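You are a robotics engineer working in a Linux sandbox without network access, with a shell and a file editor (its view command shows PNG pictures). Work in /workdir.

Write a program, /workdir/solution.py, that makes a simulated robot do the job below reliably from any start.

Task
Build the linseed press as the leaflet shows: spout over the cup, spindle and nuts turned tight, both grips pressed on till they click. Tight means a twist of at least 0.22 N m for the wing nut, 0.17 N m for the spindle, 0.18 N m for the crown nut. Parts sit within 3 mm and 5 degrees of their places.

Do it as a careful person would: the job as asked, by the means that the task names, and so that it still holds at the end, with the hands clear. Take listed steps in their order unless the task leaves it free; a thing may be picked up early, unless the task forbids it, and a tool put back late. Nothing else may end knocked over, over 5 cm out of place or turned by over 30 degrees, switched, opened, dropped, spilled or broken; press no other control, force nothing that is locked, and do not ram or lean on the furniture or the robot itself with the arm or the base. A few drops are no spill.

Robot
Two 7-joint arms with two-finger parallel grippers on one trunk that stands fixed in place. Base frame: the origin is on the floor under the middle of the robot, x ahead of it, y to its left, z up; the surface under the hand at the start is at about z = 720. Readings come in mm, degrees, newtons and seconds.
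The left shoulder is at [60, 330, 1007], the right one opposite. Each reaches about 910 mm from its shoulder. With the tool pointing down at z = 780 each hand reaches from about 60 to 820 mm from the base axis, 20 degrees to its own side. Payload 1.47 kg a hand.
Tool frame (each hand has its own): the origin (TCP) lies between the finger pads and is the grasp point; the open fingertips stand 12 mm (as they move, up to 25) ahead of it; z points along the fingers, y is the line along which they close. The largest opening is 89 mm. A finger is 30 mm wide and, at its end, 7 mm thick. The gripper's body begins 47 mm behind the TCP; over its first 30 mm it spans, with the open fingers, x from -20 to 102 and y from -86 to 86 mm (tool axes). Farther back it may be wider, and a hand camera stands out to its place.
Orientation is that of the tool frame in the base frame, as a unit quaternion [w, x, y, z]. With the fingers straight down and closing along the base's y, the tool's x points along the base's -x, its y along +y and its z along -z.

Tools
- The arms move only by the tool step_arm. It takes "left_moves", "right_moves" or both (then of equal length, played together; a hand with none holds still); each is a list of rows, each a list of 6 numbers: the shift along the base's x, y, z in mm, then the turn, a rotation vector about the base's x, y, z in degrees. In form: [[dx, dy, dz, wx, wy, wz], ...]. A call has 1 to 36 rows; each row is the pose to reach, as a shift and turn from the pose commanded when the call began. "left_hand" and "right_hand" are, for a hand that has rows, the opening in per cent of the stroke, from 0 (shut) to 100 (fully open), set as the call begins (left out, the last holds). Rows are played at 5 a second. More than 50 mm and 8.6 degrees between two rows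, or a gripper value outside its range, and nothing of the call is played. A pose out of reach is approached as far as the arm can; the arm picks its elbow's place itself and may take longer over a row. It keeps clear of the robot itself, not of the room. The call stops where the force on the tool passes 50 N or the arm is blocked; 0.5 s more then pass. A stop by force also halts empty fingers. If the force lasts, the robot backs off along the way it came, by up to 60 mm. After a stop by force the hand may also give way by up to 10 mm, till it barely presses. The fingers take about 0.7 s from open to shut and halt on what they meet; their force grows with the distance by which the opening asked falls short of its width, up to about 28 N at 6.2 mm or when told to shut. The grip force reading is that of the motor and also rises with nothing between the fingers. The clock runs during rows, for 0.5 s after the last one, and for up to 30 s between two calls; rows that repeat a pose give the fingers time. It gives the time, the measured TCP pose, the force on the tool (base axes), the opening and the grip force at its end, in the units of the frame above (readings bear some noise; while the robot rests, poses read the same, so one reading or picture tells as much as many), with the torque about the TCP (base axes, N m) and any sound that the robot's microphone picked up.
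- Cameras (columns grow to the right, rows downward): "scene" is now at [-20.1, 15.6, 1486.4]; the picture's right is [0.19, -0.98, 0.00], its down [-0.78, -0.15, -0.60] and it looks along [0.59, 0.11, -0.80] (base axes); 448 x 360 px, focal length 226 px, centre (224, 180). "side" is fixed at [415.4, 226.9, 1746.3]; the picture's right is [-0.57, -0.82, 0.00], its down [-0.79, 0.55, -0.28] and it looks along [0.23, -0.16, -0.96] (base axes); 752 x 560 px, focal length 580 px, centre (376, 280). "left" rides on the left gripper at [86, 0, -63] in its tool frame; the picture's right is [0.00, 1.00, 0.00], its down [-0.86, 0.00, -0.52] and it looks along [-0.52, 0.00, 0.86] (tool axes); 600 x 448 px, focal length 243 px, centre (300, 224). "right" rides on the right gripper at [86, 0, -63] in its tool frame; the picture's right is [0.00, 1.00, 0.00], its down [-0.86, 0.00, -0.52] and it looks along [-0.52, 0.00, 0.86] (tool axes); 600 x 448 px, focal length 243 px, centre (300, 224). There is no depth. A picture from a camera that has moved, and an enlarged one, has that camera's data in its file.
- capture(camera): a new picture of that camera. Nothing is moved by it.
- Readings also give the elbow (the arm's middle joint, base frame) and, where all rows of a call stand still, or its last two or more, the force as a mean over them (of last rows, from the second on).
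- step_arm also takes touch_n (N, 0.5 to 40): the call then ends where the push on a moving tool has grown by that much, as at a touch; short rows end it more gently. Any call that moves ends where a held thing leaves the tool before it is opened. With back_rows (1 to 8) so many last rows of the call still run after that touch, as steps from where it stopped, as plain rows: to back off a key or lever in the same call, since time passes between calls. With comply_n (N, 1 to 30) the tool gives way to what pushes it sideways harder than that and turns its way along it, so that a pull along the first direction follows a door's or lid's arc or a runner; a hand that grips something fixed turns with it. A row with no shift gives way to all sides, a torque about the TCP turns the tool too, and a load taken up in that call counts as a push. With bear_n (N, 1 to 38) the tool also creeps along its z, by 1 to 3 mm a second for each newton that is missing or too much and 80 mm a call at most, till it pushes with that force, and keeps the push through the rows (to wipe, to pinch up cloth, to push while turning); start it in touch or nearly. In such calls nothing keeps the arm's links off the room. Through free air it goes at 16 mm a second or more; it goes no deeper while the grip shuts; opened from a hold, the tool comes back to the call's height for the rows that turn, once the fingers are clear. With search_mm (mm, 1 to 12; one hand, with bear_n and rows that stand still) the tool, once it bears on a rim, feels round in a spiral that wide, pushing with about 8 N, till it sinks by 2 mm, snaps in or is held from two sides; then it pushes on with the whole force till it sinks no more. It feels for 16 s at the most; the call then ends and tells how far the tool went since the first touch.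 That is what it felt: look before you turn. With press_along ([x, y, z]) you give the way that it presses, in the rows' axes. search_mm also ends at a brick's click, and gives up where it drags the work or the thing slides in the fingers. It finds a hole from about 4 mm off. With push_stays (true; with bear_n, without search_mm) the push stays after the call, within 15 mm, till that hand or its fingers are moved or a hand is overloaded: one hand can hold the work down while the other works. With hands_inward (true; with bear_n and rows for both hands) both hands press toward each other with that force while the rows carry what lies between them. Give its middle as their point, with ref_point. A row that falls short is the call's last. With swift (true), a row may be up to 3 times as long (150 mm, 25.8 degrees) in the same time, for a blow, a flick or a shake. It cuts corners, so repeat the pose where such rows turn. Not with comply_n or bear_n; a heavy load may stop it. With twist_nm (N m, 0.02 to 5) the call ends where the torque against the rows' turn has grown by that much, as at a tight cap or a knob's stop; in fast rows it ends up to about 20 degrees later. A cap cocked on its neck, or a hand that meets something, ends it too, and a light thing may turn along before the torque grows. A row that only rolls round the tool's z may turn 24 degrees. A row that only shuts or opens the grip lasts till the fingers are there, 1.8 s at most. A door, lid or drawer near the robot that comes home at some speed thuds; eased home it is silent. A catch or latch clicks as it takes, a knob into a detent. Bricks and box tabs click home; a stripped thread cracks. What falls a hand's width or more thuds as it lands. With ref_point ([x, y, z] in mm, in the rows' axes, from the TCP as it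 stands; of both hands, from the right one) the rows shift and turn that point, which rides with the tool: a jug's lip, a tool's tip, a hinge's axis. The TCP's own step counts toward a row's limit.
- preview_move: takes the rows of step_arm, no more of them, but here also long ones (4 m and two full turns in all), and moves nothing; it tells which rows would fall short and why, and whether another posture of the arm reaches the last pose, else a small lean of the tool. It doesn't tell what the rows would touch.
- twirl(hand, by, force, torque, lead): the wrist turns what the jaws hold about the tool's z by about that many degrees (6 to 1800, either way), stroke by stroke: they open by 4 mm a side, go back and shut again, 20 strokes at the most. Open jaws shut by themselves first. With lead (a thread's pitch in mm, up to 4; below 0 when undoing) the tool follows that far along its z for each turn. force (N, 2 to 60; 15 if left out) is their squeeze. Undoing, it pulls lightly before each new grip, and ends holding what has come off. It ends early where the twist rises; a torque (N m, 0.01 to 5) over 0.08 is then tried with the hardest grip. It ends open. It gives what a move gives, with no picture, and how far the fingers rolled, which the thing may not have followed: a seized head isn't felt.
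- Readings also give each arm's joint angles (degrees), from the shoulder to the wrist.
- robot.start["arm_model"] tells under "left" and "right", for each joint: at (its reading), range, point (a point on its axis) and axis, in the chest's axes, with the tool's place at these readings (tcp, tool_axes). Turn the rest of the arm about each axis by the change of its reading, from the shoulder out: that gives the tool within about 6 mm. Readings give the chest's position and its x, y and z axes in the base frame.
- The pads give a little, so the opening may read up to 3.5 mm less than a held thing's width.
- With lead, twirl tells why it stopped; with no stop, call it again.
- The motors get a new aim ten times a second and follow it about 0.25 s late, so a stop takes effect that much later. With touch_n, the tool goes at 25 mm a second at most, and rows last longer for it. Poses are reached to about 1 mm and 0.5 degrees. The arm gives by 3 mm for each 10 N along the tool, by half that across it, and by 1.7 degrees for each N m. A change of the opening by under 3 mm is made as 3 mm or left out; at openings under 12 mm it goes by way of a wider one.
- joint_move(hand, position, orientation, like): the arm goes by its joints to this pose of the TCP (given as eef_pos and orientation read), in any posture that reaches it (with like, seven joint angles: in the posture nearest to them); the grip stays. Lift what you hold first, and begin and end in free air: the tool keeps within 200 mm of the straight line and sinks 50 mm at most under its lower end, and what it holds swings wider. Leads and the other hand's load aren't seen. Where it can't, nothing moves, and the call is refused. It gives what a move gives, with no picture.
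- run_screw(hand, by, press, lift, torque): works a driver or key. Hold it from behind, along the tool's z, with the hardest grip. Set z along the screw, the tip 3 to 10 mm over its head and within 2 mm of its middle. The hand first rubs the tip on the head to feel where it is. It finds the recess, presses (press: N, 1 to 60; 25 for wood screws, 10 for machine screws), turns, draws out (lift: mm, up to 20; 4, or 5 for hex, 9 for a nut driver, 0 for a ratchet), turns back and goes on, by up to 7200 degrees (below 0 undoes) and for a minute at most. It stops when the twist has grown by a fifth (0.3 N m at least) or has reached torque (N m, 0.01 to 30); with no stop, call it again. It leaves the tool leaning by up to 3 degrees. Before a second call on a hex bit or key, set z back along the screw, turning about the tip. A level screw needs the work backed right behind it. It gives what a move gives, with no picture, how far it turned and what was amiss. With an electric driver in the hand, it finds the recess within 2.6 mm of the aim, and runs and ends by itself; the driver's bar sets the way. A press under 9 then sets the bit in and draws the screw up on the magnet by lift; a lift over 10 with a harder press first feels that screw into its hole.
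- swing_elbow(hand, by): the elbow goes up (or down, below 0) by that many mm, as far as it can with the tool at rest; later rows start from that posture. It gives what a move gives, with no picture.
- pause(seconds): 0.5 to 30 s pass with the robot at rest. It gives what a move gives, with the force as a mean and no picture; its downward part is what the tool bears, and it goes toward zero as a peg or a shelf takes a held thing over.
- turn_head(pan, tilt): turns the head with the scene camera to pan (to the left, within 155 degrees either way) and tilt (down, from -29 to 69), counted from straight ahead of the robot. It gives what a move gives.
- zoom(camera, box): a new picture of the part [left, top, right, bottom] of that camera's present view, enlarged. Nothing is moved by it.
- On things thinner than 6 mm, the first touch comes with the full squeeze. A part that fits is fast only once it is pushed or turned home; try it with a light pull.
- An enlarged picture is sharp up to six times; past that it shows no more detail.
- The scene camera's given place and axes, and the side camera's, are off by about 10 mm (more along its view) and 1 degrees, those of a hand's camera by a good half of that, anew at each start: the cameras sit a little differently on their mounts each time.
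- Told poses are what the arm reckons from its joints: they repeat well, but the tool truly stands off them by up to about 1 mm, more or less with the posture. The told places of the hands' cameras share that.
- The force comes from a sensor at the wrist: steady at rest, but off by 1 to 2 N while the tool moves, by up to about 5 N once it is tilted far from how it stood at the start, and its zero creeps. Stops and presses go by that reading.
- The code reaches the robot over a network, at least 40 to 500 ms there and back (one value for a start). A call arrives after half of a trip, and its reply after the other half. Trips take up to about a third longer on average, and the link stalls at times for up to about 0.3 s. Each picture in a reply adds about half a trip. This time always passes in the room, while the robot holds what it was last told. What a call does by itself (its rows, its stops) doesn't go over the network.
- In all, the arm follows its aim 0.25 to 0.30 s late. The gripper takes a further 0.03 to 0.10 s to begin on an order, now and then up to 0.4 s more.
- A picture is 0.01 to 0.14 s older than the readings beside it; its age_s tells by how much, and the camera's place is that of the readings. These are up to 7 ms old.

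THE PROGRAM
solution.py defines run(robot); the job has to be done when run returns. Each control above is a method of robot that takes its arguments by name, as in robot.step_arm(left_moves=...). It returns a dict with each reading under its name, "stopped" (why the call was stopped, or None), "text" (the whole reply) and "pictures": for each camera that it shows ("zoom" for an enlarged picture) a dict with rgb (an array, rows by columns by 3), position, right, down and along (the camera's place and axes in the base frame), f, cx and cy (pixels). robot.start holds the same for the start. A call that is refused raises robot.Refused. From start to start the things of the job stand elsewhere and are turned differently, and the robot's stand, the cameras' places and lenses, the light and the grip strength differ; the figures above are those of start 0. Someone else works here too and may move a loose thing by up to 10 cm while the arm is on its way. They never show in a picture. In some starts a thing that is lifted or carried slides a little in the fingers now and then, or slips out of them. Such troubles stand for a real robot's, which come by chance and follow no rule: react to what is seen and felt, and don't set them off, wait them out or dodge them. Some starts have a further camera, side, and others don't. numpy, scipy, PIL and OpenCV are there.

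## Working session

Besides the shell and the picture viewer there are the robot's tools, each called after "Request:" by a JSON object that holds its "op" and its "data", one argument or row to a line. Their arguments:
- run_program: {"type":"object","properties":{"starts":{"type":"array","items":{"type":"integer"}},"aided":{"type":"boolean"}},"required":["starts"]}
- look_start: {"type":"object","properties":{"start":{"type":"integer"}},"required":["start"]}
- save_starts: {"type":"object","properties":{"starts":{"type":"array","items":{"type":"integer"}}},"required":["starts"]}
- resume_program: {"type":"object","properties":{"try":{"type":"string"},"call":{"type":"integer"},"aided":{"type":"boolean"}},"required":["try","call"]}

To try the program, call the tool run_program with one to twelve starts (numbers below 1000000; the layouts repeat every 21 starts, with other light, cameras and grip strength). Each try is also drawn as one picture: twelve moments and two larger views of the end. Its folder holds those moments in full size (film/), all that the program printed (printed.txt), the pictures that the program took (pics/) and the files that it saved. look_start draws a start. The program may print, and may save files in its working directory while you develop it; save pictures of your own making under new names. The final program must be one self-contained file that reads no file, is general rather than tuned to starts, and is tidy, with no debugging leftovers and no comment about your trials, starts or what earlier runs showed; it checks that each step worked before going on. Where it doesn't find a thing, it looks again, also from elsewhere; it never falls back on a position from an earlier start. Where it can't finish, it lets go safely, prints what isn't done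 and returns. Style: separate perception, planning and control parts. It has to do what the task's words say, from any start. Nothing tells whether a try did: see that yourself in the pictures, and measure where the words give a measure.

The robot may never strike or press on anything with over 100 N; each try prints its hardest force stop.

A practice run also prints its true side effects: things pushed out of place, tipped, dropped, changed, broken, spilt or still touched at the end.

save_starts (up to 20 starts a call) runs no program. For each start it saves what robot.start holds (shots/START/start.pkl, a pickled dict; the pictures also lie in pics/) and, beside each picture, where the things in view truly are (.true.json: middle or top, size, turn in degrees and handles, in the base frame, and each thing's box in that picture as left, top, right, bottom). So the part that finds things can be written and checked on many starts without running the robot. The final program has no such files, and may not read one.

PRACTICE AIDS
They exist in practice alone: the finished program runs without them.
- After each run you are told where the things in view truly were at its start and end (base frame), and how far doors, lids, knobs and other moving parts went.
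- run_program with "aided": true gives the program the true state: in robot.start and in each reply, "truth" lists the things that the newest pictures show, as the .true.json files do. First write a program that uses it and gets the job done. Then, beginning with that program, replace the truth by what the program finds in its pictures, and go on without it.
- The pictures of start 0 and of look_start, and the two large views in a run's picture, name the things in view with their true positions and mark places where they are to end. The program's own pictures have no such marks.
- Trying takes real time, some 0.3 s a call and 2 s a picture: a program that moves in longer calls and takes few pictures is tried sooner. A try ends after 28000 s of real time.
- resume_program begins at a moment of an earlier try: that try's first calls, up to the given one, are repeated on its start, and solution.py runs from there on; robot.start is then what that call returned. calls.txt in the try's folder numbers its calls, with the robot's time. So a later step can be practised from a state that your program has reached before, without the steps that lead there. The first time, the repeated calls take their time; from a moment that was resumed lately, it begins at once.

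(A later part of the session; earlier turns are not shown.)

```bash
cd /workdir; cat src/a_*.py src/b_*.py
```

```text
import collections
import copy
import functools
import itertools
import re

import cv2
import numpy as np
from scipy.spatial.transform import Rotation

# =============================================================================
# Geometry: poses are 4x4 matrices, lengths are mm and angles are degrees
# =============================================================================

X, Y, Z = np.eye(3)


def norm(v):
    return float(np.linalg.norm(v))


def unit(v):
    v = np.asarray(v, float)
    return v / np.maximum(np.linalg.norm(v, axis=-1, keepdims=True), 1e-12)


def wrap(angle, period=360.0):
    return (angle + period / 2) % period - period / 2


def bearing(v):
    return float(np.degrees(np.arctan2(v[1], v[0])))


def heading(angle):
    return np.array([np.cos(np.radians(angle)), np.sin(np.radians(angle)), 0.0])


def angle_between(a, b):
    return float(np.degrees(np.arccos(np.clip(unit(a) @ unit(b), -1, 1))))


def rotation(vector):
    """The matrix of a rotation vector."""
    return cv2.Rodrigues(np.radians(np.asarray(vector, float)))[0]


def rotation_vector(matrix):
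    return np.degrees(Rotation.from_matrix(matrix[:3, :3]).as_rotvec())


def frame(position=(0, 0, 0), axes=None):
    pose = np.eye(4)
    pose[:3, 3] = position
    if axes is not None:
        pose[:3, :3] = axes[:3, :3]
    return pose


def shift(x=0.0, y=0.0, z=0.0):
    return frame((x, y, z))


def turn(x=0.0, y=0.0, z=0.0):
    return frame(axes=rotation((x, y, z)))


def inverse(pose):
    back = pose[:3, :3].T
    return frame(-back @ pose[:3, 3], back)


def thinned(points, spacing):
    """One point from each cube of that size."""
    return points[np.unique((points // spacing) @ (1.0, 4096.0, 4096.0 ** 2), return_index=True)[1]]


def apply(pose, points):
    return np.asarray(points, float) @ pose[:3, :3].T + pose[:3, 3]


def moved(pose, by):
    return frame(pose[:3, 3] + by, pose)


def turned_about(pose, pivot, vector):
    """The pose after a turn by a rotation vector about a point, both in the base frame."""
    matrix = rotation(vector)
    return frame(pivot + matrix @ (pose[:3, 3] - pivot), matrix @ pose[:3, :3])


def swing(source, target):
    """The shortest rotation vector that takes one direction to another."""
    return unit(np.cross(source, target)) * angle_between(source, target)


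def between(a, b, share):
    """The pose at a share of the straight way from a to b."""
    vector = rotation_vector(b[:3, :3] @ a[:3, :3].T)
    return frame(a[:3, 3] + share * (b[:3, 3] - a[:3, 3]), rotation(vector * share) @ a[:3, :3])


def distance(a, b):
    """How far two poses are apart, as a length and an angle."""
    return norm(a[:3, 3] - b[:3, 3]), norm(rotation_vector(a[:3, :3] @ b[:3, :3].T))


def lean(pose):
    return angle_between(pose[:3, 2], Z)


def yaw(pose):
    return bearing(pose[:3, 0])


class Solid:
    """A convex or hollow piece of a shape, described by a flat outline in its own frame."""

    SKIN = 0.25  # a ray is hidden only where it runs deeper than this through the solid

    def __init__(self, outline, low, high, place, drawn, opaque=True):
        self.outline = np.array(outline, float)
        self.low, self.high = np.array(low, float), np.array(high, float)
        self.place = np.eye(4) if place is None else place
        self.back = inverse(self.place)
        self.drawn, self.opaque = drawn, opaque
        self.cell = max(0.1, np.ptp(self.outline, axis=0).max() / 700)
        self.corner = self.outline.min(0) - 1
        raster = np.zeros(((self.outline.max(0) + 1 - self.corner) / self.cell).astype(int)[::-1], np.uint8)
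        cv2.fillPoly(raster, [np.round((self.outline - self.corner) / self.cell).astype(np.int32)], 1)
        self.raster = cv2.distanceTransform(raster, cv2.DIST_L2, 3) * self.cell > self.SKIN + self.cell

    def placed(self, pose):
        other = copy.copy(self)
        other.place = pose @ self.place
        other.back = inverse(other.place)
        return other

    def rim(self, step):
        """Evenly spread points on the flat outline."""
        return np.vstack([np.linspace(a, b, int(norm(b - a) / step) + 1, endpoint=False)
                          for a, b in zip(self.outline, np.roll(self.outline, -1, 0))])

    def covers(self, a, b):
        rows, columns = self.raster.shape
        i = np.clip(((a - self.corner[0]) / self.cell + 0.5).astype(int), 0, columns - 1)
        j = np.clip(((b - self.corner[1]) / self.cell + 0.5).astype(int), 0, rows - 1)
        return self.raster[j, i]

    def hides(self, points, eye):
        """Which of the points cannot be seen from the eye, both in the shape's frame."""
        start = apply(self.back, points)
        ray = apply(self.back, eye) - start
        ray[np.abs(ray) < 1e-9] = 1e-9
        a, b = (self.low - start) / ray, (self.high - start) / ray
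        enter = np.maximum(np.minimum(a, b).max(1), 0)
        leave = np.minimum(np.maximum(a, b).min(1), 1)
        hidden = leave > enter
        if hidden.any():
            steps = enter[hidden, None] + (leave - enter)[hidden, None] * np.linspace(0.01, 0.99, 28) ** 1.4
            hidden[hidden] = self.inside(start[hidden, None] + steps[..., None] * ray[hidden, None]).any(1)
        return hidden

    @staticmethod
    def line(a, b, step):
        count = max(1, int(norm(b - a) / step))
        share = (np.arange(count)[:, None] + 0.5) / count
        return a + share * (b - a), np.tile(unit(b - a), (count, 1))

    def edges(self, eye, step):
        """Points and tangents on the sharp edges and on the silhouette, in the shape's frame."""
        pieces = self.local_edges(apply(self.back, eye), step) if self.drawn else []
        if not pieces:
            return np.zeros((0, 3)), np.zeros((0, 3))
        points, tangents = (np.vstack(column) for column in zip(*pieces))
        return apply(self.place, points), tangents @ self.place[:3, :3].T


class Lathe(Solid):
    """A profile of (radius, z) corners turned about z. A third entry marks a corner as smooth."""

    def __init__(self, profile, place=None, drawn=True):
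        self.sharp = [corner[:2] for corner in profile if len(corner) == 2 and corner[0] > 0]
        outline = np.array([corner[:2] for corner in profile], float)
        self.sides = [(a, b) for a, b in zip(outline[:-1], outline[1:]) if b[1] > a[1] and a[0] + b[0] > 0]
        radius = outline[:, 0].max()
        low, high = (-radius, -radius, outline[:, 1].min()), (radius, radius, outline[:, 1].max())
        outline = outline.copy()
        outline[outline[:, 0] == 0, 0] = -1
        super().__init__(outline, low, high, place, drawn)

    def inside(self, p):
        return self.covers(np.hypot(p[..., 0], p[..., 1]), p[..., 2])

    def surface(self, step):
        rings = []
        for radius, z in self.rim(step):
            angles = np.linspace(0, 2 * np.pi, int(2 * np.pi * max(radius, 0) / step) + 1, endpoint=False)
            rings.append(np.column_stack([radius * np.cos(angles), radius * np.sin(angles), 0 * angles + z]))
        return apply(self.place, np.vstack(rings))

    def local_edges(self, eye, step):
        pieces = []
        for radius, z in self.sharp:
            angles = np.linspace(0, 2 * np.pi, max(8, int(2 * np.pi * radius / step)), endpoint=False)
            c, s = np.cos(angles), np.sin(angles)
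            pieces.append((np.column_stack([radius * c, radius * s, 0 * c + z]), np.column_stack([-s, c, 0 * c])))
        for (r0, z0), (r1, z1) in self.sides:
            cosine = (r0 + (r1 - r0) / (z1 - z0) * (eye[2] - z0)) / max(np.hypot(eye[0], eye[1]), 1e-6)
            if abs(cosine) < 1 and np.hypot(r1 - r0, z1 - z0) > step / 2:
                for sign in (1, -1):
                    radial = heading(bearing(eye) + sign * np.degrees(np.arccos(cosine)))
                    pieces.append(self.line(r0 * radial + z0 * Z, r1 * radial + z1 * Z, step))
        return pieces


class Prism(Solid):
    """An outline of (x, y) corners drawn out along z."""

    def __init__(self, outline, bottom, top, place=None, drawn=True, opaque=True):
        outline = np.array(outline, float)
        super().__init__(outline, (*outline.min(0), bottom), (*outline.max(0), top), place, drawn, opaque)

    def inside(self, p):
        level = (p[..., 2] > self.low[2] + self.SKIN) & (p[..., 2] < self.high[2] - self.SKIN)
        return level & self.covers(p[..., 0], p[..., 1])

    def surface(self, step):
        cap = np.mgrid[self.low[0]:self.high[0]:step, self.low[1]:self.high[1]:step].reshape(2, -1).T
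        cap, rim = cap[self.covers(*cap.T)], self.rim(step)
        levels = np.linspace(self.low[2], self.high[2], int((self.high[2] - self.low[2]) / step) + 2)
        layers = [(rim, z) for z in levels] + [(cap, levels[0]), (cap, levels[-1])]
        return apply(self.place, np.vstack([np.column_stack([flat, np.full(len(flat), z)]) for flat, z in layers]))

    def local_edges(self, eye, step):
        corners = np.column_stack([self.outline, np.zeros(len(self.outline))])
        bottom, top = self.low[2] * Z, self.high[2] * Z
        pieces = []
        for before, corner, after in zip(np.roll(corners, 1, 0), corners, np.roll(corners, -1, 0)):
            if norm(after - corner) > step / 2:
                pieces += [self.line(corner + level, after + level, step) for level in (bottom, top)]
            facing = [np.cross(side, eye - corner)[2] > 0 for side in (corner - before, after - corner)]
            if facing[0] != facing[1] or angle_between(corner - before, after - corner) > 40:
                pieces.append(self.line(corner + bottom, corner + top, step))
        return pieces


def block(xs, ys, zs, place=None, **looks):
    return Prism([(xs[0], ys[0]), (xs[1], ys[0]), (xs[1], ys[1]), (xs[0], ys[1])], *zs, place, **looks)


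def rounded(corners, radius):
    """A convex, anticlockwise outline with its corners rounded."""
    corners = np.array(corners, float)
    outline = []
    for before, corner, after in zip(np.roll(corners, 1, 0), corners, np.roll(corners, -1, 0)):
        first = bearing(corner - before) - 90
        sweep = wrap(bearing(after - corner) - 90 - first)
        centre = corner - heading(first + sweep / 2)[:2] * radius / np.cos(np.radians(sweep / 2))
        outline += [centre + radius * heading(a)[:2] for a in np.linspace(first, first + sweep, 5)]
    return outline


class Shape:
    """A union of solids."""

    def __init__(self, *solids):
        self.solids = solids
        corners = np.vstack([apply(s.place, list(itertools.product(*zip(s.low, s.high)))) for s in solids])
        self.low, self.high = corners.min(0), corners.max(0)
        self.middle = (self.low + self.high) / 2
        self.radius = norm(self.high - self.low) / 2
        self.corners = np.array(list(itertools.product(*zip(self.low, self.high))))

    def hides(self, points, eye):
        hidden = np.zeros(len(points), bool)
        for solid in self.solids:
            if solid.opaque:
                hidden[~hidden] = solid.hides(points[~hidden], eye)
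        return hidden

    def surface(self):
        return np.vstack([solid.surface(1.2) for solid in self.solids]).astype(np.float32)

    def placed(self, pose):
        return [solid.placed(pose) for solid in self.solids]

    def edges(self, eye, step):
        points, tangents = zip(*(solid.edges(eye, step) for solid in self.solids))
        return np.vstack(points), np.vstack(tangents)


# =============================================================================
# The kit and the hand: shapes in their own frames, z up as the leaflet draws them
# =============================================================================

TABLE = 720.0
ROD_X, ROD_TOP, SEAT_Y = 68.0, 182.0, -79.0
PIN_X, PIN_TOP = 52.0, 28.0
RACK_PEG_X, RACK_TOP = 60.0, 12.0


class Hold:
    """Where the fingers may close on a part: along a span of a line that runs with its z.

    turns lists the ways that the fingers may close, counted from the part's y; None allows all.
    With wall, they close on a wall that far from the line.
    """

    def __init__(self, width, span, x=0.0, turns=None, cost=0.0, wall=0.0):
        self.width, self.span, self.x, self.cost, self.wall = width, span, x, cost, wall
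        self.turns = range(0, 360, 15) if turns is None else [a + half for a in turns for half in (0, 180)]


class Kind:
    """A sort of part.

    period: after how many degrees about z it looks the same again, 0 if it is round.
    rests: the turns about x that it can lie in; the first `usual` of them are those of a kit laid out.
    staged: those in which it may be set down between two grasps; from a small one it tips upright.
    two_ended: it is the same upside down. soft: it bears only a light grip.
    """

    def __init__(self, name, solids, colour, count=1, period=0, holds=(), rests=(0,), usual=1, staged=(0, 25, 90),
                 two_ended=False, soft=False):
        self.name, self.colour, self.count, self.period, self.holds = name, colour, count, period, holds
        self.shape = Shape(*solids)
        self.rests, self.usual, self.staged, self.two_ended, self.soft = rests, usual, staged, two_ended, soft

    def resting(self, x, y, angle, rest=0, spin=0):
        """The pose on the table with the part's middle over x, y."""
        pose = turn(z=angle) @ turn(x=rest) @ turn(z=spin)
        middle = apply(pose, self.shape.middle)
        return moved(pose, (x - middle[0], y - middle[1], TABLE - self.depth(rest, spin)))

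    @functools.cache
    def depth(self, rest, spin):
        return float(apply(turn(x=rest) @ turn(z=spin), self.shape.surface)[:, 2].min())

    def headings(self, rest, step):
        """The turns about the vertical that look different in that rest."""
        period = self.period if rest % 180 == 0 else 360
        return np.arange(0, period, step) if period else [0]


def both_ends(make):
    return [make(turn(z=angle)) for angle in (0, 180)]


BASE = Kind("base", [
    Prism(rounded([(-97.8, 57.8), (-97.8, -29.8), (-49.7, -107.8), (49.7, -107.8), (97.8, -29.8), (97.8, 57.8)], 15),
          1.5, 13.7),
    *both_ends(lambda end: Lathe([(0, 12), (3.9, 12, 0), (3.9, 180), (3, ROD_TOP), (0, ROD_TOP)], end @ shift(ROD_X))),
    Lathe([(0, 12), (18, 12, 0), (18, 46, 0), (48, 46, 0), (48, 51.7), (0, 51.7)]),
    Lathe([(22.2, 14), (25.3, 14, 0), (25.3, 18.4), (23.8, 18.4), (22.2, 17, 0)], shift(y=SEAT_Y)),
    *[block((42.6, 46.5), (-6, 6), (51, 57.5), turn(z=angle), drawn=False) for angle in (90, 20, 160, -38, -142)],
    *[block(xs, (-48, -43), (51, 57.5), drawn=False) for xs in ((-15, -10.5), (10.5, 15))],
], "green", period=360, holds=[Hold(7.8, (20, 60), x) for x in (-ROD_X, ROD_X)])

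RACK = Kind("rack", [
    block((-85, 85), (-28, 28), (0, 11)),
    Lathe([(6.6, 11, 0), (11.9, 11, 0), (11.9, 40.5), (6.6, 40.5)]),
    *both_ends(lambda end: Lathe([(0, 11), (4, 11), (4, 52), (0, 52)], end @ shift(RACK_PEG_X), drawn=False)),
], "wood", period=180)

CUP = Kind("cup", [
    Lathe([(0, 0), (19, 0), (21, 2), (21, 31.9), (19.4, 33), (17.9, 31.9), (17.9, 3, 0), (0, 3)]),
], "steel", holds=[Hold(42, (3, 31))], rests=(0, 90, 180))

PAN = Kind("pan", [
    Lathe([(0, 0), (42, 0), (42, 17.1), (39, 17.1), (39, 3), (5, 3), (5, 8.7), (3.5, 11.2), (0, 11.2)]),
    *[block(xs, (-65.8, -41), (0, 17.1)) for xs in ((-9.6, -6.9), (6.9, 9.6))],
    block((-9.6, 9.6), (-65.8, -41), (0, 3), drawn=False),
], "steel", period=360, rests=(0, 180),
    holds=[Hold(84, (1, 17), turns=range(45, 136, 15)), Hold(7.4, (5, 17), cost=8, wall=38.3)])

PLATE = Kind("plate", [
    Lathe([(5.5, 0), (21.6, 0), (21.6, 10.4), (20.1, 12), (18.3, 12), (17.3, 11, 0), (16.4, 12), (12.4, 12),
           (11.4, 11, 0), (10.4, 12), (5.5, 12)]),
], "brass", holds=[Hold(43.2, (0.5, 10.4))], rests=(0, 180, 90))

RING = Kind("ring", [
    Lathe([(22.2, 4.7), (25.6, 4.7, 0), (25.6, 0), (29.2, 0), (29.2, 17.1), (28.5, 17.9), (25.2, 17.9), (25.2, 20.8),
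           (24.2, 21.8), (23.2, 21.8), (22.2, 20.8)]),
], "steel", count=3, holds=[Hold(58.4, (0.5, 17))], rests=(0, 180, 90))

PUCK = Kind("puck", [
    Lathe([(0, 0), (19.7, 0, 0), (20.8, 1.2), (20.8, 22.8), (19.7, 24), (0, 24)]),
], "wood", holds=[Hold(41.6, (2, 22))], rests=(0, 90), two_ended=True, soft=True)

PISTON = Kind("piston", [
    Lathe([(0, 0), (20.3, 0, 0), (21.7, 1.5), (21.7, 19), (20.7, 20), (12, 20, 0), (12, 35), (11, 36, 0), (0, 36)]),
], "green", holds=[Hold(24, (21, 35)), Hold(43.4, (2, 19), cost=2)], rests=(0, 90, 180, 122))

PILLAR = Kind("pillar", [
    Lathe([(4.55, 1.5), (6.1, 0), (10, 0), (10, 125), (6.1, 125), (4.55, 123.5)]),
], "steel", count=2, holds=[Hold(20, (95, 124)), Hold(20, (60, 90), cost=2)], rests=(90, 0), usual=0, staged=(0, 90),
    two_ended=True)

CROSSHEAD = Kind("crosshead", [
    *both_ends(lambda end: Lathe([(4.7, 0), (14, 0), (14, 17.6), (4.7, 17.6)], end @ shift(ROD_X))),
    *both_ends(lambda end: Prism([(14, 0), (58, 0), (58, 14.5), (14, 20.5)], -9, 9, end @ turn(x=90))),
    Lathe([(6.5, 0), (17, 0), (17, 23.6), (8, 23.6), (6.5, 22.2)]),
], "green", period=180, rests=(0, 90, 180), staged=(0,),
    holds=[Hold(34, (1, 23), turns=(-15, 0, 15)),
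           *[Hold(18, (1, 16), x, turns=(0,), cost=6) for x in (-36, 36)],
           *[Hold(28, (1, 17), x, turns=(-30, -15, 0, 15, 30), cost=12) for x in (-ROD_X, ROD_X)]])

WASHER = Kind("washer", [
    Lathe([(4.55, 1.05), (5.55, 0), (12, 0), (12, 6), (5.55, 6), (4.55, 4.95)]),
], "steel", count=2, holds=[Hold(24, (0, 6))], two_ended=True)

WING_NUT = Kind("wing nut", [
    Lathe([(4.3, 0), (9.1, 0), (9.1, 11.6), (4.3, 11.6)]),
    *both_ends(lambda end: Prism([(8, 0.6), (9.3, 0.6), (19.7, 12.8), (19.1, 19.1), (14.2, 19.8), (7.9, 11.6)],
                                 -1.7, 1.7, end @ turn(x=90))),
], "brass", count=2, period=180, rests=(0, 180, 125), staged=(0, 25, 125),
    holds=[Hold(18.2, (0, 11.5), turns=(0,)), Hold(18.2, (0, 11.5), turns=(-20, 20), cost=5),
           Hold(39.4, (12, 19), turns=(90,), cost=8)])

SPINDLE_BODY = Lathe([(0, 0), (3, 0), (4.8, 3.1, 0), (4.8, 23, 0), (5.85, 23), (5.85, 53, 0), (12.8, 53, 0), (13.9, 54.1),
                      (13.9, 66.1), (12.8, 67.2, 0), (2.9, 67.2, 0), (2.9, 90.2), (1.7, 91.5, 0), (0, 91.5)])
SPINDLE = Kind("spindle", [
    SPINDLE_BODY, Lathe([(0, 67), (6, 67, 0), (6, 78.8, 0), (0, 78.8)], drawn=False),
], "steel", holds=[Hold(27.8, (54, 66)), Hold(11.7, (25, 51), cost=5)], rests=(80, 114), staged=(80,))
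SPINDLE_WITH_DRIVE = Shape(SPINDLE_BODY, block((-5.9, 5.9), (-3.9, 3.9), (67.2, 78.6)))

BAR = Kind("bar", [
    *both_ends(lambda end: Lathe([(0, 0), (12, 0), (12, 11), (4, 11, 0), (4, 26.3), (3, PIN_TOP), (0, PIN_TOP)],
                                 end @ shift(PIN_X))),
    *both_ends(lambda end: Prism([(12, -8.45), (44, -6.3), (44, 6.3), (12, 8.45)], 0, 11.9, end)),
    block((-13.3, 13.3), (-11.4, 11.4), (0, 11.9)),
    block((-6.45, 6.45), (-4.5, 4.5), (6, 11.9), opaque=False),
], "green", period=180, rests=(0, 90, 180), staged=(0, 20, 90),
    holds=[Hold(22.8, (0.5, 11.5), turns=(0,)), *[Hold(8, (13, 26), x, cost=12) for x in (-PIN_X, PIN_X)]])

CROWN = Kind("crown nut", [
    Lathe([(3.2, 10), (3.2, 0), (13.4, 0), (13.4, 15.3), (11, 18, 0), (6, 20.3, 0), (0, 21)]),
], "brass", holds=[Hold(26.8, (0.5, 15))], rests=(0, 90, 180))

GRIP = Kind("grip", [
    Lathe([(0, 17), (4.2, 17, 0), (4.2, 1.2), (5.5, 0), (9.5, 0), (11.5, 18), (11.5, 28, 0), (9, 33), (0, 33)]),
], "wood", count=2, holds=[Hold(23, (17, 29))], rests=(90, 83.7, 0, 180), usual=2, staged=(0, 90))

KINDS = [BASE, RACK, CROSSHEAD, BAR, PISTON, PLATE, CROWN, WING_NUT, PUCK, GRIP, PAN, RING, CUP, WASHER, SPINDLE, PILLAR]

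STROKE = 88.8
CAMERA_MOUNT = frame((86, 0, -63), np.array([[0, 1, 0], [-0.85618, 0, -0.51668], [-0.51668, 0, 0.85618]]).T)
PAD_HALF, PAD_SETBACK, PAD_LENGTH = 14.65, 1.55, 37.4


def fingertip(opening):
    """How far the fingertips stand ahead of the TCP."""
    return np.sqrt(55 ** 2 - (opening / 2 - 9) ** 2) - 30.45


FINGER = Shape(
    Prism(rounded([(-PAD_HALF, -38.95), (PAD_HALF, -38.95), (PAD_HALF, -PAD_SETBACK), (-PAD_HALF, -PAD_SETBACK)], 3),
          -2.1, -0.06),
    Prism([(-15.8, -40.1), (15.8, -40.1)] + rounded([(-15.8, -40), (15.8, -40), (15.8, 0), (-15.8, 0)], 4.2)[10:],
          -7.07, -2.1),
    block((-7.7, 7.7), (-40, -11.55), (-14.04, -7.07)),
    block((-12, 12), (-62, -33), (-28, -7.5), drawn=False),
    block((-8, 8), (-56, -40.6), (-25, -3), drawn=False),
)


def finger_shape(opening):
    """Both fingers in the tool frame."""
    return Shape(*[solid for side in (0, 180)
                   for solid in FINGER.placed(turn(z=side) @ shift(0, opening / 2, fingertip(opening)) @ turn(x=90))])
```

```bash
cd /workdir; cat src/c_*.py src/d_*.py
```

```text
# =============================================================================
# Perception: fitting shapes to the edges in pictures
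# =============================================================================

class View:
    """A picture with the place of its camera and the things known to stand in the way."""

    def __init__(self, picture, camera, blockers=()):
        self.rgb = picture["rgb"]
        self.camera = camera
        self.focal = float(picture["f"])
        self.centre = np.array([picture["cx"], picture["cy"]], float) - 0.5
        self.size = np.array(self.rgb.shape[1::-1])
        self.blockers = list(blockers)
        self.tone = cv2.GaussianBlur(np.sqrt(self.rgb.astype(np.float32) + 6), (0, 0), 0.8)
        slope = np.linalg.norm(self.tone[::3, 2::3] - self.tone[::3, :-2:3], axis=2) / 2
        self.noise = max(float(np.quantile(slope, 0.35)), 0.012)
        self.oriented = {}

    def around(self, points, margin):
        """The piece of this view that shows the points, with a margin in pixels."""
        pixels = self.project(points)
        low = np.clip(pixels.min(0) - margin, 0, self.size - 16).astype(int)
        high = np.clip(pixels.max(0) + margin, low + 16, self.size).astype(int)
        piece = copy.copy(self)
        piece.rgb, piece.tone = (np.array(image[low[1]:high[1], low[0]:high[0]]) for image in (self.rgb, self.tone))
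        piece.centre, piece.size, piece.oriented = self.centre - low, high - low, {}
        return piece

    @property
    def eye(self):
        return self.camera[:3, 3]

    def project(self, points, camera=None):
        camera = self.camera if camera is None else camera
        local = (np.asarray(points, float) - camera[:3, 3]) @ camera[:3, :3]
        return self.centre + self.focal * local[..., :2] / np.maximum(local[..., 2:], 1e-3)

    def shows(self, points, margin=4):
        pixels = self.project(points)
        ahead = (points - self.eye) @ self.camera[:3, 2] > 10
        return ahead & np.all((pixels > margin) & (pixels < self.size - 1 - margin), axis=-1)

    def hidden(self, points):
        hidden = np.zeros(len(points), bool)
        for shape, pose in self.blockers:
            back = inverse(pose)
            hidden[~hidden] = shape.hides(apply(back, points[~hidden]), apply(back, self.eye))
        return hidden

    def pixel_size(self, point):
        return max((point - self.eye) @ self.camera[:3, 2], 10.0) / self.focal

    def on_level(self, pixel, z):
        """Where the ray through a pixel meets a level plane."""
        ray = self.camera[:3, :3] @ np.append((np.asarray(pixel) - self.centre) / self.focal, 1)
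        return self.eye + ray * (z - self.eye[2]) / ray[2]

    def sample(self, pixels, image=None):
        grid = np.ascontiguousarray(pixels.reshape(len(pixels), -1, 2), np.float32)
        values = cv2.remap(self.tone if image is None else image, grid, None, cv2.INTER_LINEAR,
                           borderMode=cv2.BORDER_REPLICATE)
        return values.reshape(*pixels.shape[:-1], -1)

    def edge_maps(self, shrink):
        """For eight directions, how clearly an edge with that normal runs near each pixel."""
        if shrink not in self.oriented:
            tone = cv2.resize(self.tone, None, fx=1 / shrink, fy=1 / shrink, interpolation=cv2.INTER_AREA)
            gx, gy = (cv2.Sobel(tone, cv2.CV_32F, *order) / 8 for order in ((1, 0), (0, 1)))
            xx, xy, yy = (gx * gx).sum(2), (gx * gy).sum(2), (gy * gy).sum(2)
            strength = np.sqrt(xx + yy)
            around = cv2.blur(strength, (9, 9))
            clear = strength ** 2 / (strength ** 2 + around ** 2 + (2.5 * self.noise) ** 2)
            direction = np.arctan2(2 * xy, xx - yy)
            maps = [clear * np.maximum(np.cos(direction - k * np.pi / 4), 0) ** 3 for k in range(8)]
            self.oriented[shrink] = [cv2.GaussianBlur(cv2.dilate(m.astype(np.float32), np.ones((2, 2))), (0, 0), 0.7)
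                                     for m in maps]
        return self.oriented[shrink]


class Outline:
    """The edge points of a shape that a view should show, and the edges really found near them."""

    def __init__(self, view, shape, pose, spacing=5.0):
        self.view = view
        eye = apply(inverse(pose), view.eye)
        step = max(spacing * view.pixel_size(apply(pose, shape.middle)), 0.4)
        points, tangents = shape.edges(eye, step)
        keep = view.shows(apply(pose, points))
        keep[keep] = ~shape.hides(points[keep], eye)
        keep[keep] = ~view.hidden(apply(pose, points[keep]))
        self.points, self.tangents = points[keep], tangents[keep]
        self.lay(pose)

    def __len__(self):
        return len(self.points)

    def lay(self, pose):
        self.pixels = self.view.project(apply(pose, self.points))
        self.along = unit(self.view.project(apply(pose, self.points + 0.1 * self.tangents)) - self.pixels)
        self.normals = self.along[:, ::-1] * (1, -1)

    def search(self, reach):
        """Finds, along each normal, the sub-pixel offsets of edges and how clear they are."""
        across = np.arange(-reach - 2, reach + 3.0)
        grid = (self.pixels[:, None, None] + across[None, :, None, None] * self.normals[:, None, None]
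                + np.arange(-3, 4, 1.5)[None, None, :, None] * self.along[:, None, None])
        profile = self.view.sample(grid).mean(2)
        slope = np.linalg.norm(profile[:, 2:] - profile[:, :-2], axis=2) / 2
        before, middle, after = slope[:, :-2], slope[:, 1:-1], slope[:, 2:]
        peak = (middle >= before) & (middle > after)
        self.offsets = across[2:-2] + 0.5 * (before - after) / np.minimum(before - 2 * middle + after, -1e-6) * peak
        floor = 2.2 * self.view.noise + 0.15 * slope.max(1, keepdims=True)
        self.clarity = peak * middle ** 4 / (middle ** 4 + floor ** 4)

    def pull(self, at, spread):
        """For model edges at these offsets: the way to the edges that match them, and their weight."""
        gap = self.offsets - at[:, None]
        weight = self.clarity * np.exp(-0.5 * (gap / spread) ** 2)
        total = weight.sum(1)
        return (weight * gap).sum(1) / np.maximum(total, 1e-9), total / (total + 0.15)

    def agreement(self):
        """For each edge point, how well an edge of the picture lies right on it."""
        self.search(3)
        return (self.clarity * np.exp(-0.5 * (self.offsets / 1.2) ** 2)).max(1)

    def votes(self, reach, shrink):
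        """The mean edge response for each shift of the whole outline by up to reach shrunk pixels."""
        maps = self.view.edge_maps(shrink)
        rows, columns = maps[0].shape
        total = np.zeros((2 * reach + 1, 2 * reach + 1), np.float32)
        kinds = np.round(np.arctan2(self.normals[:, 1], self.normals[:, 0]) * 8 / np.pi).astype(int) % 8
        weights = (np.bincount(kinds)[kinds] + 3.0) ** -0.5
        corners = np.round((self.pixels + 0.5) / shrink).astype(int) - reach
        for (u, v), kind, weight in zip(corners, kinds, weights / weights.sum()):
            u0, v0, u1, v1 = max(u, 0), max(v, 0), min(u + len(total), columns), min(v + len(total), rows)
            if u1 > u0 and v1 > v0:
                total[v0 - v:v1 - v, u0 - u:u1 - u] += weight * maps[kind][v0:v1, u0:u1]
        return total


def adjust(scene, slack, spreads=(4.0, 2.5, 1.5, 1.0)):
    """Finds the parameters that lay the model's edges on those of the pictures.

    scene(parameters) lists (view, camera, shape, pose); slack tells how far each parameter may
    be off zero. Returns the parameters, the share of edges that agree and the number of points.
    """
    slack = np.asarray(slack, float)
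    values = np.zeros(len(slack))
    outlines = []
    for index, spread in enumerate(spreads):
        items = scene(values)
        if index in (0, 2):
            outlines = [Outline(view, shape, view.camera @ inverse(camera) @ pose)
                        for view, camera, shape, pose in items]
        used = [k for k, outline in enumerate(outlines) if len(outline)]
        if not used:
            return values, 0.0, 0
        nudged = [scene(values + 0.01 * step) for step in np.eye(len(values))]
        slopes = []
        for k in used:
            outline, (view, camera, _, pose) = outlines[k], items[k]
            outline.lay(view.camera @ inverse(camera) @ pose)
            outline.search(int(2.5 * spread) + 2)
            pixels = np.array([view.project(apply(other[k][3], outline.points), other[k][1]) for other in nudged])
            slopes.append(((pixels - outline.pixels) * outline.normals).sum(2).T / 0.01)
        slope = np.vstack(slopes)
        change = np.zeros(len(values))
        for _ in range(6):
            gap, weight = map(np.concatenate, zip(*(outlines[k].pull(s @ change, spread)
                                                    for k, s in zip(used, slopes))))
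            weight = weight / spread ** 2
            matrix = slope.T @ (weight[:, None] * slope) + np.diag(slack ** -2)
            change += np.linalg.solve(matrix, slope.T @ (weight * gap) - (values + change) / slack ** 2)
        values = values + change
    agreement = []
    for outline, (view, camera, _, pose) in zip(outlines, scene(values)):
        if len(outline):
            outline.lay(view.camera @ inverse(camera) @ pose)
            agreement.append(outline.agreement())
    agreement = np.concatenate(agreement)
    return values, float(agreement.mean()), len(agreement)


class Fit:
    """A pose found for a shape, with the share of its edge points that the pictures confirm."""

    CHANCE = 0.35  # about the share that a wrong pose can reach

    def __init__(self, pose, score=0.0, points=0):
        self.pose, self.score, self.points = pose, score, points

    @property
    def evidence(self):
        return (self.score - self.CHANCE) * self.points

    @property
    def sure(self):
        return self.score > 0.5 and self.evidence > 20


def refine(views, shape, pose, slack, axes=None, spreads=(4.0, 2.5, 1.5, 1.0)):
    """Fits a pose that is nearly right. slack: three shifts and three turns along the given axes."""
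    axes = np.eye(3) if axes is None else axes[:3, :3]
    slack = np.asarray(slack, float)
    free = slack > 0
    pivot = apply(pose, shape.middle)

    def placed(values):
        step = np.zeros(6)
        step[free] = values
        return moved(turned_about(pose, pivot, axes @ step[3:]), axes @ step[:3])

    def scene(values):
        at = placed(values)
        return [(view, view.camera, shape, at) for view in views]

    values, score, points = adjust(scene, slack[free], spreads)
    return Fit(placed(values), score, points)


def sweep(view, shape, poses, reach, plane=(X, Y), keep=3):
    """Slides each pose by up to reach in a plane and returns the best few places, best first."""
    found = []
    for pose in poses:
        middle = apply(pose, shape.middle)
        size = view.pixel_size(middle)
        shrink = int(np.clip(round(0.5 / size), 1, 4))
        outline = Outline(view, shape, pose, spacing=4.0 * shrink)
        if len(outline) < 12:
            continue
        middle = apply(pose, outline.points.mean(0))
        slope = np.column_stack([view.project(middle + way) - view.project(middle) for way in plane])
        span = int(min(reach * np.abs(slope).sum(1).max() / shrink, 110)) + 1
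        votes = outline.votes(span, shrink)
        rows, columns = np.nonzero(votes >= cv2.dilate(votes, np.ones((5, 5))))
        steps = np.linalg.solve(slope, np.array([columns - span, rows - span], float) * shrink).T
        scores = votes[rows, columns] * (np.linalg.norm(steps, axis=1) <= reach)
        found += [Fit(moved(pose, steps[k] @ np.array(plane)), float(scores[k]), len(outline))
                  for k in np.argsort(-scores)[:keep] if scores[k] > 0]
    return sorted(found, key=lambda fit: -fit.score)[:keep]


def locate(views, shape, poses, reach, slack, axes=None, keep=3):
    """Searches about the given poses and returns the best fit."""
    plane = (X, Y) if axes is None else (axes[:3, 0], axes[:3, 1])
    fits = [refine(views, shape, rough.pose, slack, axes) for rough in sweep(views[0], shape, poses, reach, plane, keep)]
    return max(fits, key=lambda fit: fit.score, default=Fit(poses[0]))


def follow(view, shape, pose, reach, slack, turns=(0,)):
    """Fits a shape that should have this pose, and searches round it where that does not fit well."""
    fit = refine([view], shape, pose, slack)
    if fit.score < 0.82:
        poses = [turned_about(pose, apply(pose, shape.middle), angle * Z) for angle in turns]
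        other = locate([view], shape, poses, reach, slack)
        if other.score > fit.score + 0.03 and other.evidence > fit.evidence:
            return other
    return fit


def refine_in_all(views, shape, pose, slack):
    """Fits a pose to views from several sides, which may disagree by a trifle. slack is along the shape's axes."""
    pose = refine(views, shape, pose, slack, pose, (9.0, 6.0, 4.0, 3.0)).pose
    fits = [refine([view], shape, pose, (0.6, 0.6, 0.3, 0, 0, 0)) for view in views]
    points = sum(fit.points for fit in fits)
    return Fit(pose, sum(fit.score * fit.points for fit in fits) / max(points, 1), points)


# =============================================================================
# Perception: finding parts on the table
# =============================================================================

COLOURS = ("table", "steel", "green", "brass", "wood", "other", "glare", "unseen")
LIKENESS = {("steel", "glare"): 1, ("brass", "glare"): 0.9, ("brass", "steel"): 0.25, ("brass", "wood"): 0.4,
            ("green", "steel"): 0.2, ("wood", "brass"): 0.4}
PLAN_CELL = 2.0  # mm, the grain of the views from straight above in which parts are sought


def silhouette(view, shape, pose, grow=1.5):
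    """The pixels that a shape covers, grown by some mm."""
    mask = np.zeros(view.size[::-1], np.uint8)
    points = apply(pose, shape.surface)
    points = points[view.shows(points, margin=0)]
    if len(points):
        columns, rows = np.round(view.project(points)).astype(int).T
        mask[rows, columns] = 1
        size = 2 * int(min(np.ceil(grow / view.pixel_size(points.mean(0))), 25)) + 1
        mask = cv2.dilate(mask, cv2.getStructuringElement(cv2.MORPH_ELLIPSE, (size, size)))
    return mask > 0


def stitched(tiles):
    """One picture from rows of equally enlarged pictures that adjoin, with their exposure evened out."""
    def gain(a, b):
        return np.median((a + 1.0) / (b + 1.0), axis=0)

    def joined(pieces, axis):
        for k in range(1, len(pieces)):
            pieces[k] = pieces[k] * gain(pieces[k - 1].take(-1, axis), pieces[k].take(0, axis)).astype(np.float32)
        return np.concatenate(pieces, axis)

    rgb = joined([joined([tile["rgb"].astype(np.float32) for tile in row], 1) for row in tiles], 0)
    return dict(tiles[0][0], rgb=np.clip(rgb, 0, 255).astype(np.uint8))


def colours(view):
    """Labels each pixel by its hue against that of the blue table, which shadows leave alone."""
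    smooth = cv2.GaussianBlur(view.rgb.astype(np.float32), (0, 0), 1.3) + 4
    red, blue = np.log(smooth[..., 0] / smooth[..., 1]), np.log(smooth[..., 2] / smooth[..., 1])
    bluish = (blue - red > 0.15) & (blue > 0.02) & (smooth[..., 1] > 45)
    table = (np.median(red[bluish]), np.median(blue[bluish])) if bluish.mean() > 0.12 else (-0.18, 0.14)
    red, blue = red - table[0], blue - table[1]
    labels = np.select(
        [red > 0.85,
         (red + blue < -0.14) & (red < 0.11),
         (blue < -0.34) & (blue < -0.12 - 1.45 * red),
         red > 0.31,
         (red - blue > 0.13) & (smooth[..., 0] > 235),
         red - blue > 0.13],
        [COLOURS.index(name) for name in ("other", "green", "brass", "wood", "glare", "steel")], 0).astype(np.uint8)
    for shape, pose in view.blockers:
        labels[silhouette(view, shape, pose)] = COLOURS.index("unseen")
    return labels


def from_above(view, labels, z, low, high, cell=PLAN_CELL):
    """The labels as they would lie on a level plane, indexed by x and y from the low corner."""
    camera = np.array([[view.focal, 0, view.centre[0]], [0, view.focal, view.centre[1]], [0, 0, 1]]) @ view.camera[:3, :3].T
    mapping = camera @ np.column_stack([cell * Y, cell * X, np.array([low[0], low[1], z]) - view.eye])
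    rows, columns = (np.subtract(high, low) / cell).astype(int)
    return cv2.warpPerspective(labels, mapping, (columns, rows), flags=cv2.WARP_INVERSE_MAP | cv2.INTER_NEAREST,
                               borderValue=COLOURS.index("unseen"))


@functools.cache
def stencil(kind, rest, angle):
    """A part seen from above: weights that add up to 1 on it, the same round it, and its mean height."""
    points = apply(kind.resting(0, 0, angle, rest), kind.shape.surface)
    half = int(np.abs(points[:, :2]).max() / PLAN_CELL) + 7
    tops = np.zeros((2 * half + 1, 2 * half + 1), np.float32)
    np.maximum.at(tops, tuple(np.round(points[:, :2] / PLAN_CELL).astype(int).T + half), points[:, 2])
    body = (tops > 0).astype(np.uint8)
    away = cv2.distanceTransform(1 - body, cv2.DIST_L2, 3) * PLAN_CELL
    around = (away > 3) & (away < 11)
    return *((mask / mask.sum()).astype(np.float32) for mask in (body, around)), float(points[:, 2].mean())


def proposals(view, labels, kind, rests, low, high):
    """Poses at which a patch of the part's colour, with bare table round it, has about its size and form."""
    found = []
    for rest in rests:
        angles = kind.headings(rest, 10 if np.ptp(kind.shape.corners, axis=0).max() > 70 else 20)
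        plan = from_above(view, labels, stencil(kind, rest, angles[0])[2], low, high)
        own = np.array([LIKENESS.get((kind.colour, name), kind.colour == name) for name in COLOURS], np.float32)[plan]
        crowd = 0.5 * own + np.array([name not in ("table", "unseen") for name in COLOURS], np.float32)[plan]
        answers = np.array([cv2.filter2D(own, -1, body, borderType=cv2.BORDER_CONSTANT) - cv2.filter2D(crowd, -1, around)
                            for body, around, _ in (stencil(kind, rest, angle) for angle in angles)])
        best = answers.max(0)
        for i, j in zip(*np.nonzero((best >= cv2.dilate(best, np.ones((13, 13)))) & (best > 0.18))):
            x, y = low[0] + PLAN_CELL * i, low[1] + PLAN_CELL * j
            likely = [k for k in np.argsort(-answers[:, i, j])[:6] if answers[k, i, j] > best[i, j] - 0.15]
            found.append((float(best[i, j]), [kind.resting(x, y, angles[k], rest) for k in likely]))
    return sorted(found, key=lambda entry: -entry[0])


def on_table_slack(kind, pose, height=1.5):
    """The ways in which a resting part can be off its guessed pose."""
    turning = kind.period or 10 < lean(pose) < 170
    return 4, 4, height, 0, 0, 8 * bool(turning)


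class Thing:
    """A part or fixture, and where it was last seen. A studied one has been seen closely from two sides."""

    def __init__(self, kind, pose, score=1.0, studied=False):
        self.kind, self.pose, self.score, self.studied = kind, pose, score, studied
        self.presses = 0

    @property
    def middle(self):
        return apply(self.pose, self.kind.shape.middle)

    @property
    def points(self):
        return apply(self.pose, self.kind.shape.surface)

    def overlaps(self, other):
        """Whether the two would share much of their ground."""
        if norm((self.middle - other.middle)[:2]) > self.kind.shape.radius + other.kind.shape.radius:
            return False
        mine, theirs = (np.unique((thing.points[::3, :2] // 4) @ (4096, 1)) for thing in (self, other))
        return len(np.intersect1d(mine, theirs)) > 0.3 * min(len(mine), len(theirs))


def sight(view, labels, kinds, low, high, tumbled=False):
    """What could be parts of these kinds in one view, within the given corners of the table."""
    seen = np.array([view.on_level(corner, TABLE) for corner in itertools.product(*zip((0, 0), view.size))])
    if np.all((seen - view.eye) @ view.camera[:3, 2] > 0):
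        low, high = np.maximum(low, seen.min(0)[:2]), np.minimum(high, seen.max(0)[:2])
    if np.any(np.subtract(high, low) < 30):
        return []
    labels = labels.copy()
    things = []
    for kind in kinds:
        rests = kind.rests if tumbled else kind.rests[:kind.usual]
        certain, tries = [], (2 + kind.count) * (1 + tumbled)
        for match, poses in proposals(view, labels, kind, rests, low, high):
            if not tries or len(certain) == kind.count:
                break
            if any(Thing(kind, poses[0]).overlaps(other) for other in certain):
                continue
            tries -= 1
            piece = view.around(np.vstack([apply(pose, kind.shape.corners) for pose in poses]), 30)
            fit = locate([piece], kind.shape, poses, 15, on_table_slack(kind, poses[0]), keep=2)
            whole = view.shows(apply(fit.pose, kind.shape.surface[::50])).mean()
            things.append(Thing(kind, fit.pose, float((fit.score + 0.5 * match) / 1.5 * min(1, 0.4 + 0.7 * whole))))
            if things[-1].score > 0.7:
                labels[silhouette(view, kind.shape, fit.pose, 2.5)] = COLOURS.index("unseen")
                certain.append(things[-1])
    return things


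def choose(candidates, wanted, taken=()):
    """The likeliest candidates that leave each other room, as many of each kind as are wanted.

    A candidate counts for more where several views agree on it.
    """
    def support(thing):
        scores = sorted((other.score for other in candidates if other.kind is thing.kind
                         and norm(other.middle - thing.middle) < 5 and other is not thing), reverse=True)
        return thing.score + 0.15 * min(sum(scores[:1]), thing.score)

    chosen = []
    for thing in sorted(candidates, key=support, reverse=True):
        if (thing.score > 0.4 and sum(other.kind is thing.kind for other in chosen) < wanted.get(thing.kind, 0)
                and not any(thing.overlaps(other) for other in (*taken, *chosen))):
            chosen.append(thing)
    return chosen


def colour_share(view, kind, pose):
    """Whether enough of what a part would cover has its colour, from 0 to 1."""
    if kind.colour == "steel":
        return 1.0
    points = apply(pose, kind.shape.surface[::25])
    points = points[view.shows(points) & ~view.hidden(points)]
    if not len(points):
        return 0.0
    red, green, blue = view.sample(view.project(points), view.rgb)[:, :3].astype(float).T + 4
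    own = green > 0.98 * blue if kind.colour == "green" else red > 0.98 * blue
    return min(1.0, 2 * own.mean())


def strays(view, kind, things):
    """Patches of a part's colour that none of the things accounts for: how unlike the part each is, and where."""
    bare = copy.copy(view)
    bare.blockers = view.blockers[:1]
    own = np.array([LIKENESS.get((kind.colour, name), kind.colour == name) > 0.8 for name in COLOURS])[colours(bare)]
    covered = np.zeros(own.shape, bool)
    for thing in things:
        mask = silhouette(view, thing.kind.shape, thing.pose, 3)
        covered |= mask
        if thing.kind.colour == kind.colour or (thing.kind.colour, kind.colour) == ("brass", "steel"):
            own &= ~mask
        elif thing.kind is BASE and kind.colour == "steel":
            own &= ~silhouette(view, Shape(*BASE.shape.solids[1:3]), thing.pose, 3)
    size = int(2.5 / view.pixel_size(view.on_level(view.size / 2, TABLE))) | 1
    disc = cv2.getStructuringElement(cv2.MORPH_ELLIPSE, (size, size))
    own = cv2.morphologyEx(cv2.morphologyEx(own.astype(np.uint8), cv2.MORPH_CLOSE, disc), cv2.MORPH_OPEN, disc)
    count, patches, facts, centres = cv2.connectedComponentsWithStats(own)
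    usual = np.count_nonzero(stencil(kind, kind.rests[0], 0)[0]) * PLAN_CELL ** 2
    found = []
    for k in range(1, count):
        ratio = facts[k, cv2.CC_STAT_AREA] * view.pixel_size(view.on_level(centres[k], TABLE)) ** 2 / usual
        if 0.15 < ratio < 5:
            ray = np.array([view.on_level(centres[k], z) for z in np.arange(TABLE, TABLE + 260, 3)])
            found.append((abs(np.log(ratio)) + 0.6 * covered[patches == k].mean(), ray[np.argmin(view.hidden(ray))]))
    return found


def identify(views, kind, spot, guesses=()):
    """How a part lies on the surface at a spot, from close views of several sides.

    The guesses and the rests that it has on a flat top are tried first, then all ways of leaning.
    """
    levels = {0.0, max(round(spot[2] - TABLE), 0)} if spot[2] < TABLE + 25 else {spot[2] - TABLE}
    slack = (5, 5, 5, 7, 7, 7 * bool(kind.period))

    def best(attitudes, step, keep):
        rough = []
        for (rest, spin), level in itertools.product(attitudes, levels):
            poses = [moved(kind.resting(*spot[:2], angle, rest, spin), level * Z) for angle in kind.headings(rest, step)]
            rough += sweep(views[0], kind.shape, poses, 20 + 0.3 * kind.shape.radius, keep=2)
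        rough.sort(key=lambda fit: -fit.score * fit.points ** 0.2)
        return [refine_in_all(views, kind.shape, fit.pose, slack) for fit in rough[:keep]]

    def evidence(fit):
        return fit.evidence * min(colour_share(view, kind, fit.pose) for view in views)

    fits = [refine_in_all(views, kind.shape, pose, np.multiply(slack, 0.4)) for pose in guesses]
    fits += best([(rest, 0) for rest in kind.rests], 6 if kind.shape.radius > 45 else 12, 16)
    if max(fits, key=evidence, default=Fit(None)).score < 0.7:
        leans = range(12, 91 if kind.two_ended else 180, 13)
        fits += best(itertools.product(leans, range(0, kind.period or 1, 30)), 15, 12)
    fit = max(fits, key=evidence, default=Fit(None))
    return fit if fit.sure and evidence(fit) > 0.6 * fit.evidence else None


def sight_in_hand(view, kind, tool, in_hand):
    """Fits a held part, which can have slid and turned between the pads. The pose is in the base frame."""
    slack = (2, 0.3, 2, 0.4, 3, 2 * bool(kind.period))
    fit = refine([view], kind.shape, tool @ in_hand, slack, tool)
    if fit.score < 0.7:
        guesses = [tool @ shift(z=depth) @ turn(y=angle) @ in_hand for angle in (0, -6, 6, -13, 13, -22, 22) for depth in (0, 6)]
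        fits = [refine([view], kind.shape, rough.pose, (5, 0.3, 5, 0.4, 6, slack[5]), tool)
                for rough in sweep(view, kind.shape, guesses, 12, view.camera[:3, :2].T, keep=5)]
        fits = [other for other in fits if other.score > fit.score + 0.08
                and abs((inverse(tool) @ other.pose - in_hand)[1, 3]) < 2]
        fit = max([fit, *fits], key=lambda other: other.score)
    return fit
```

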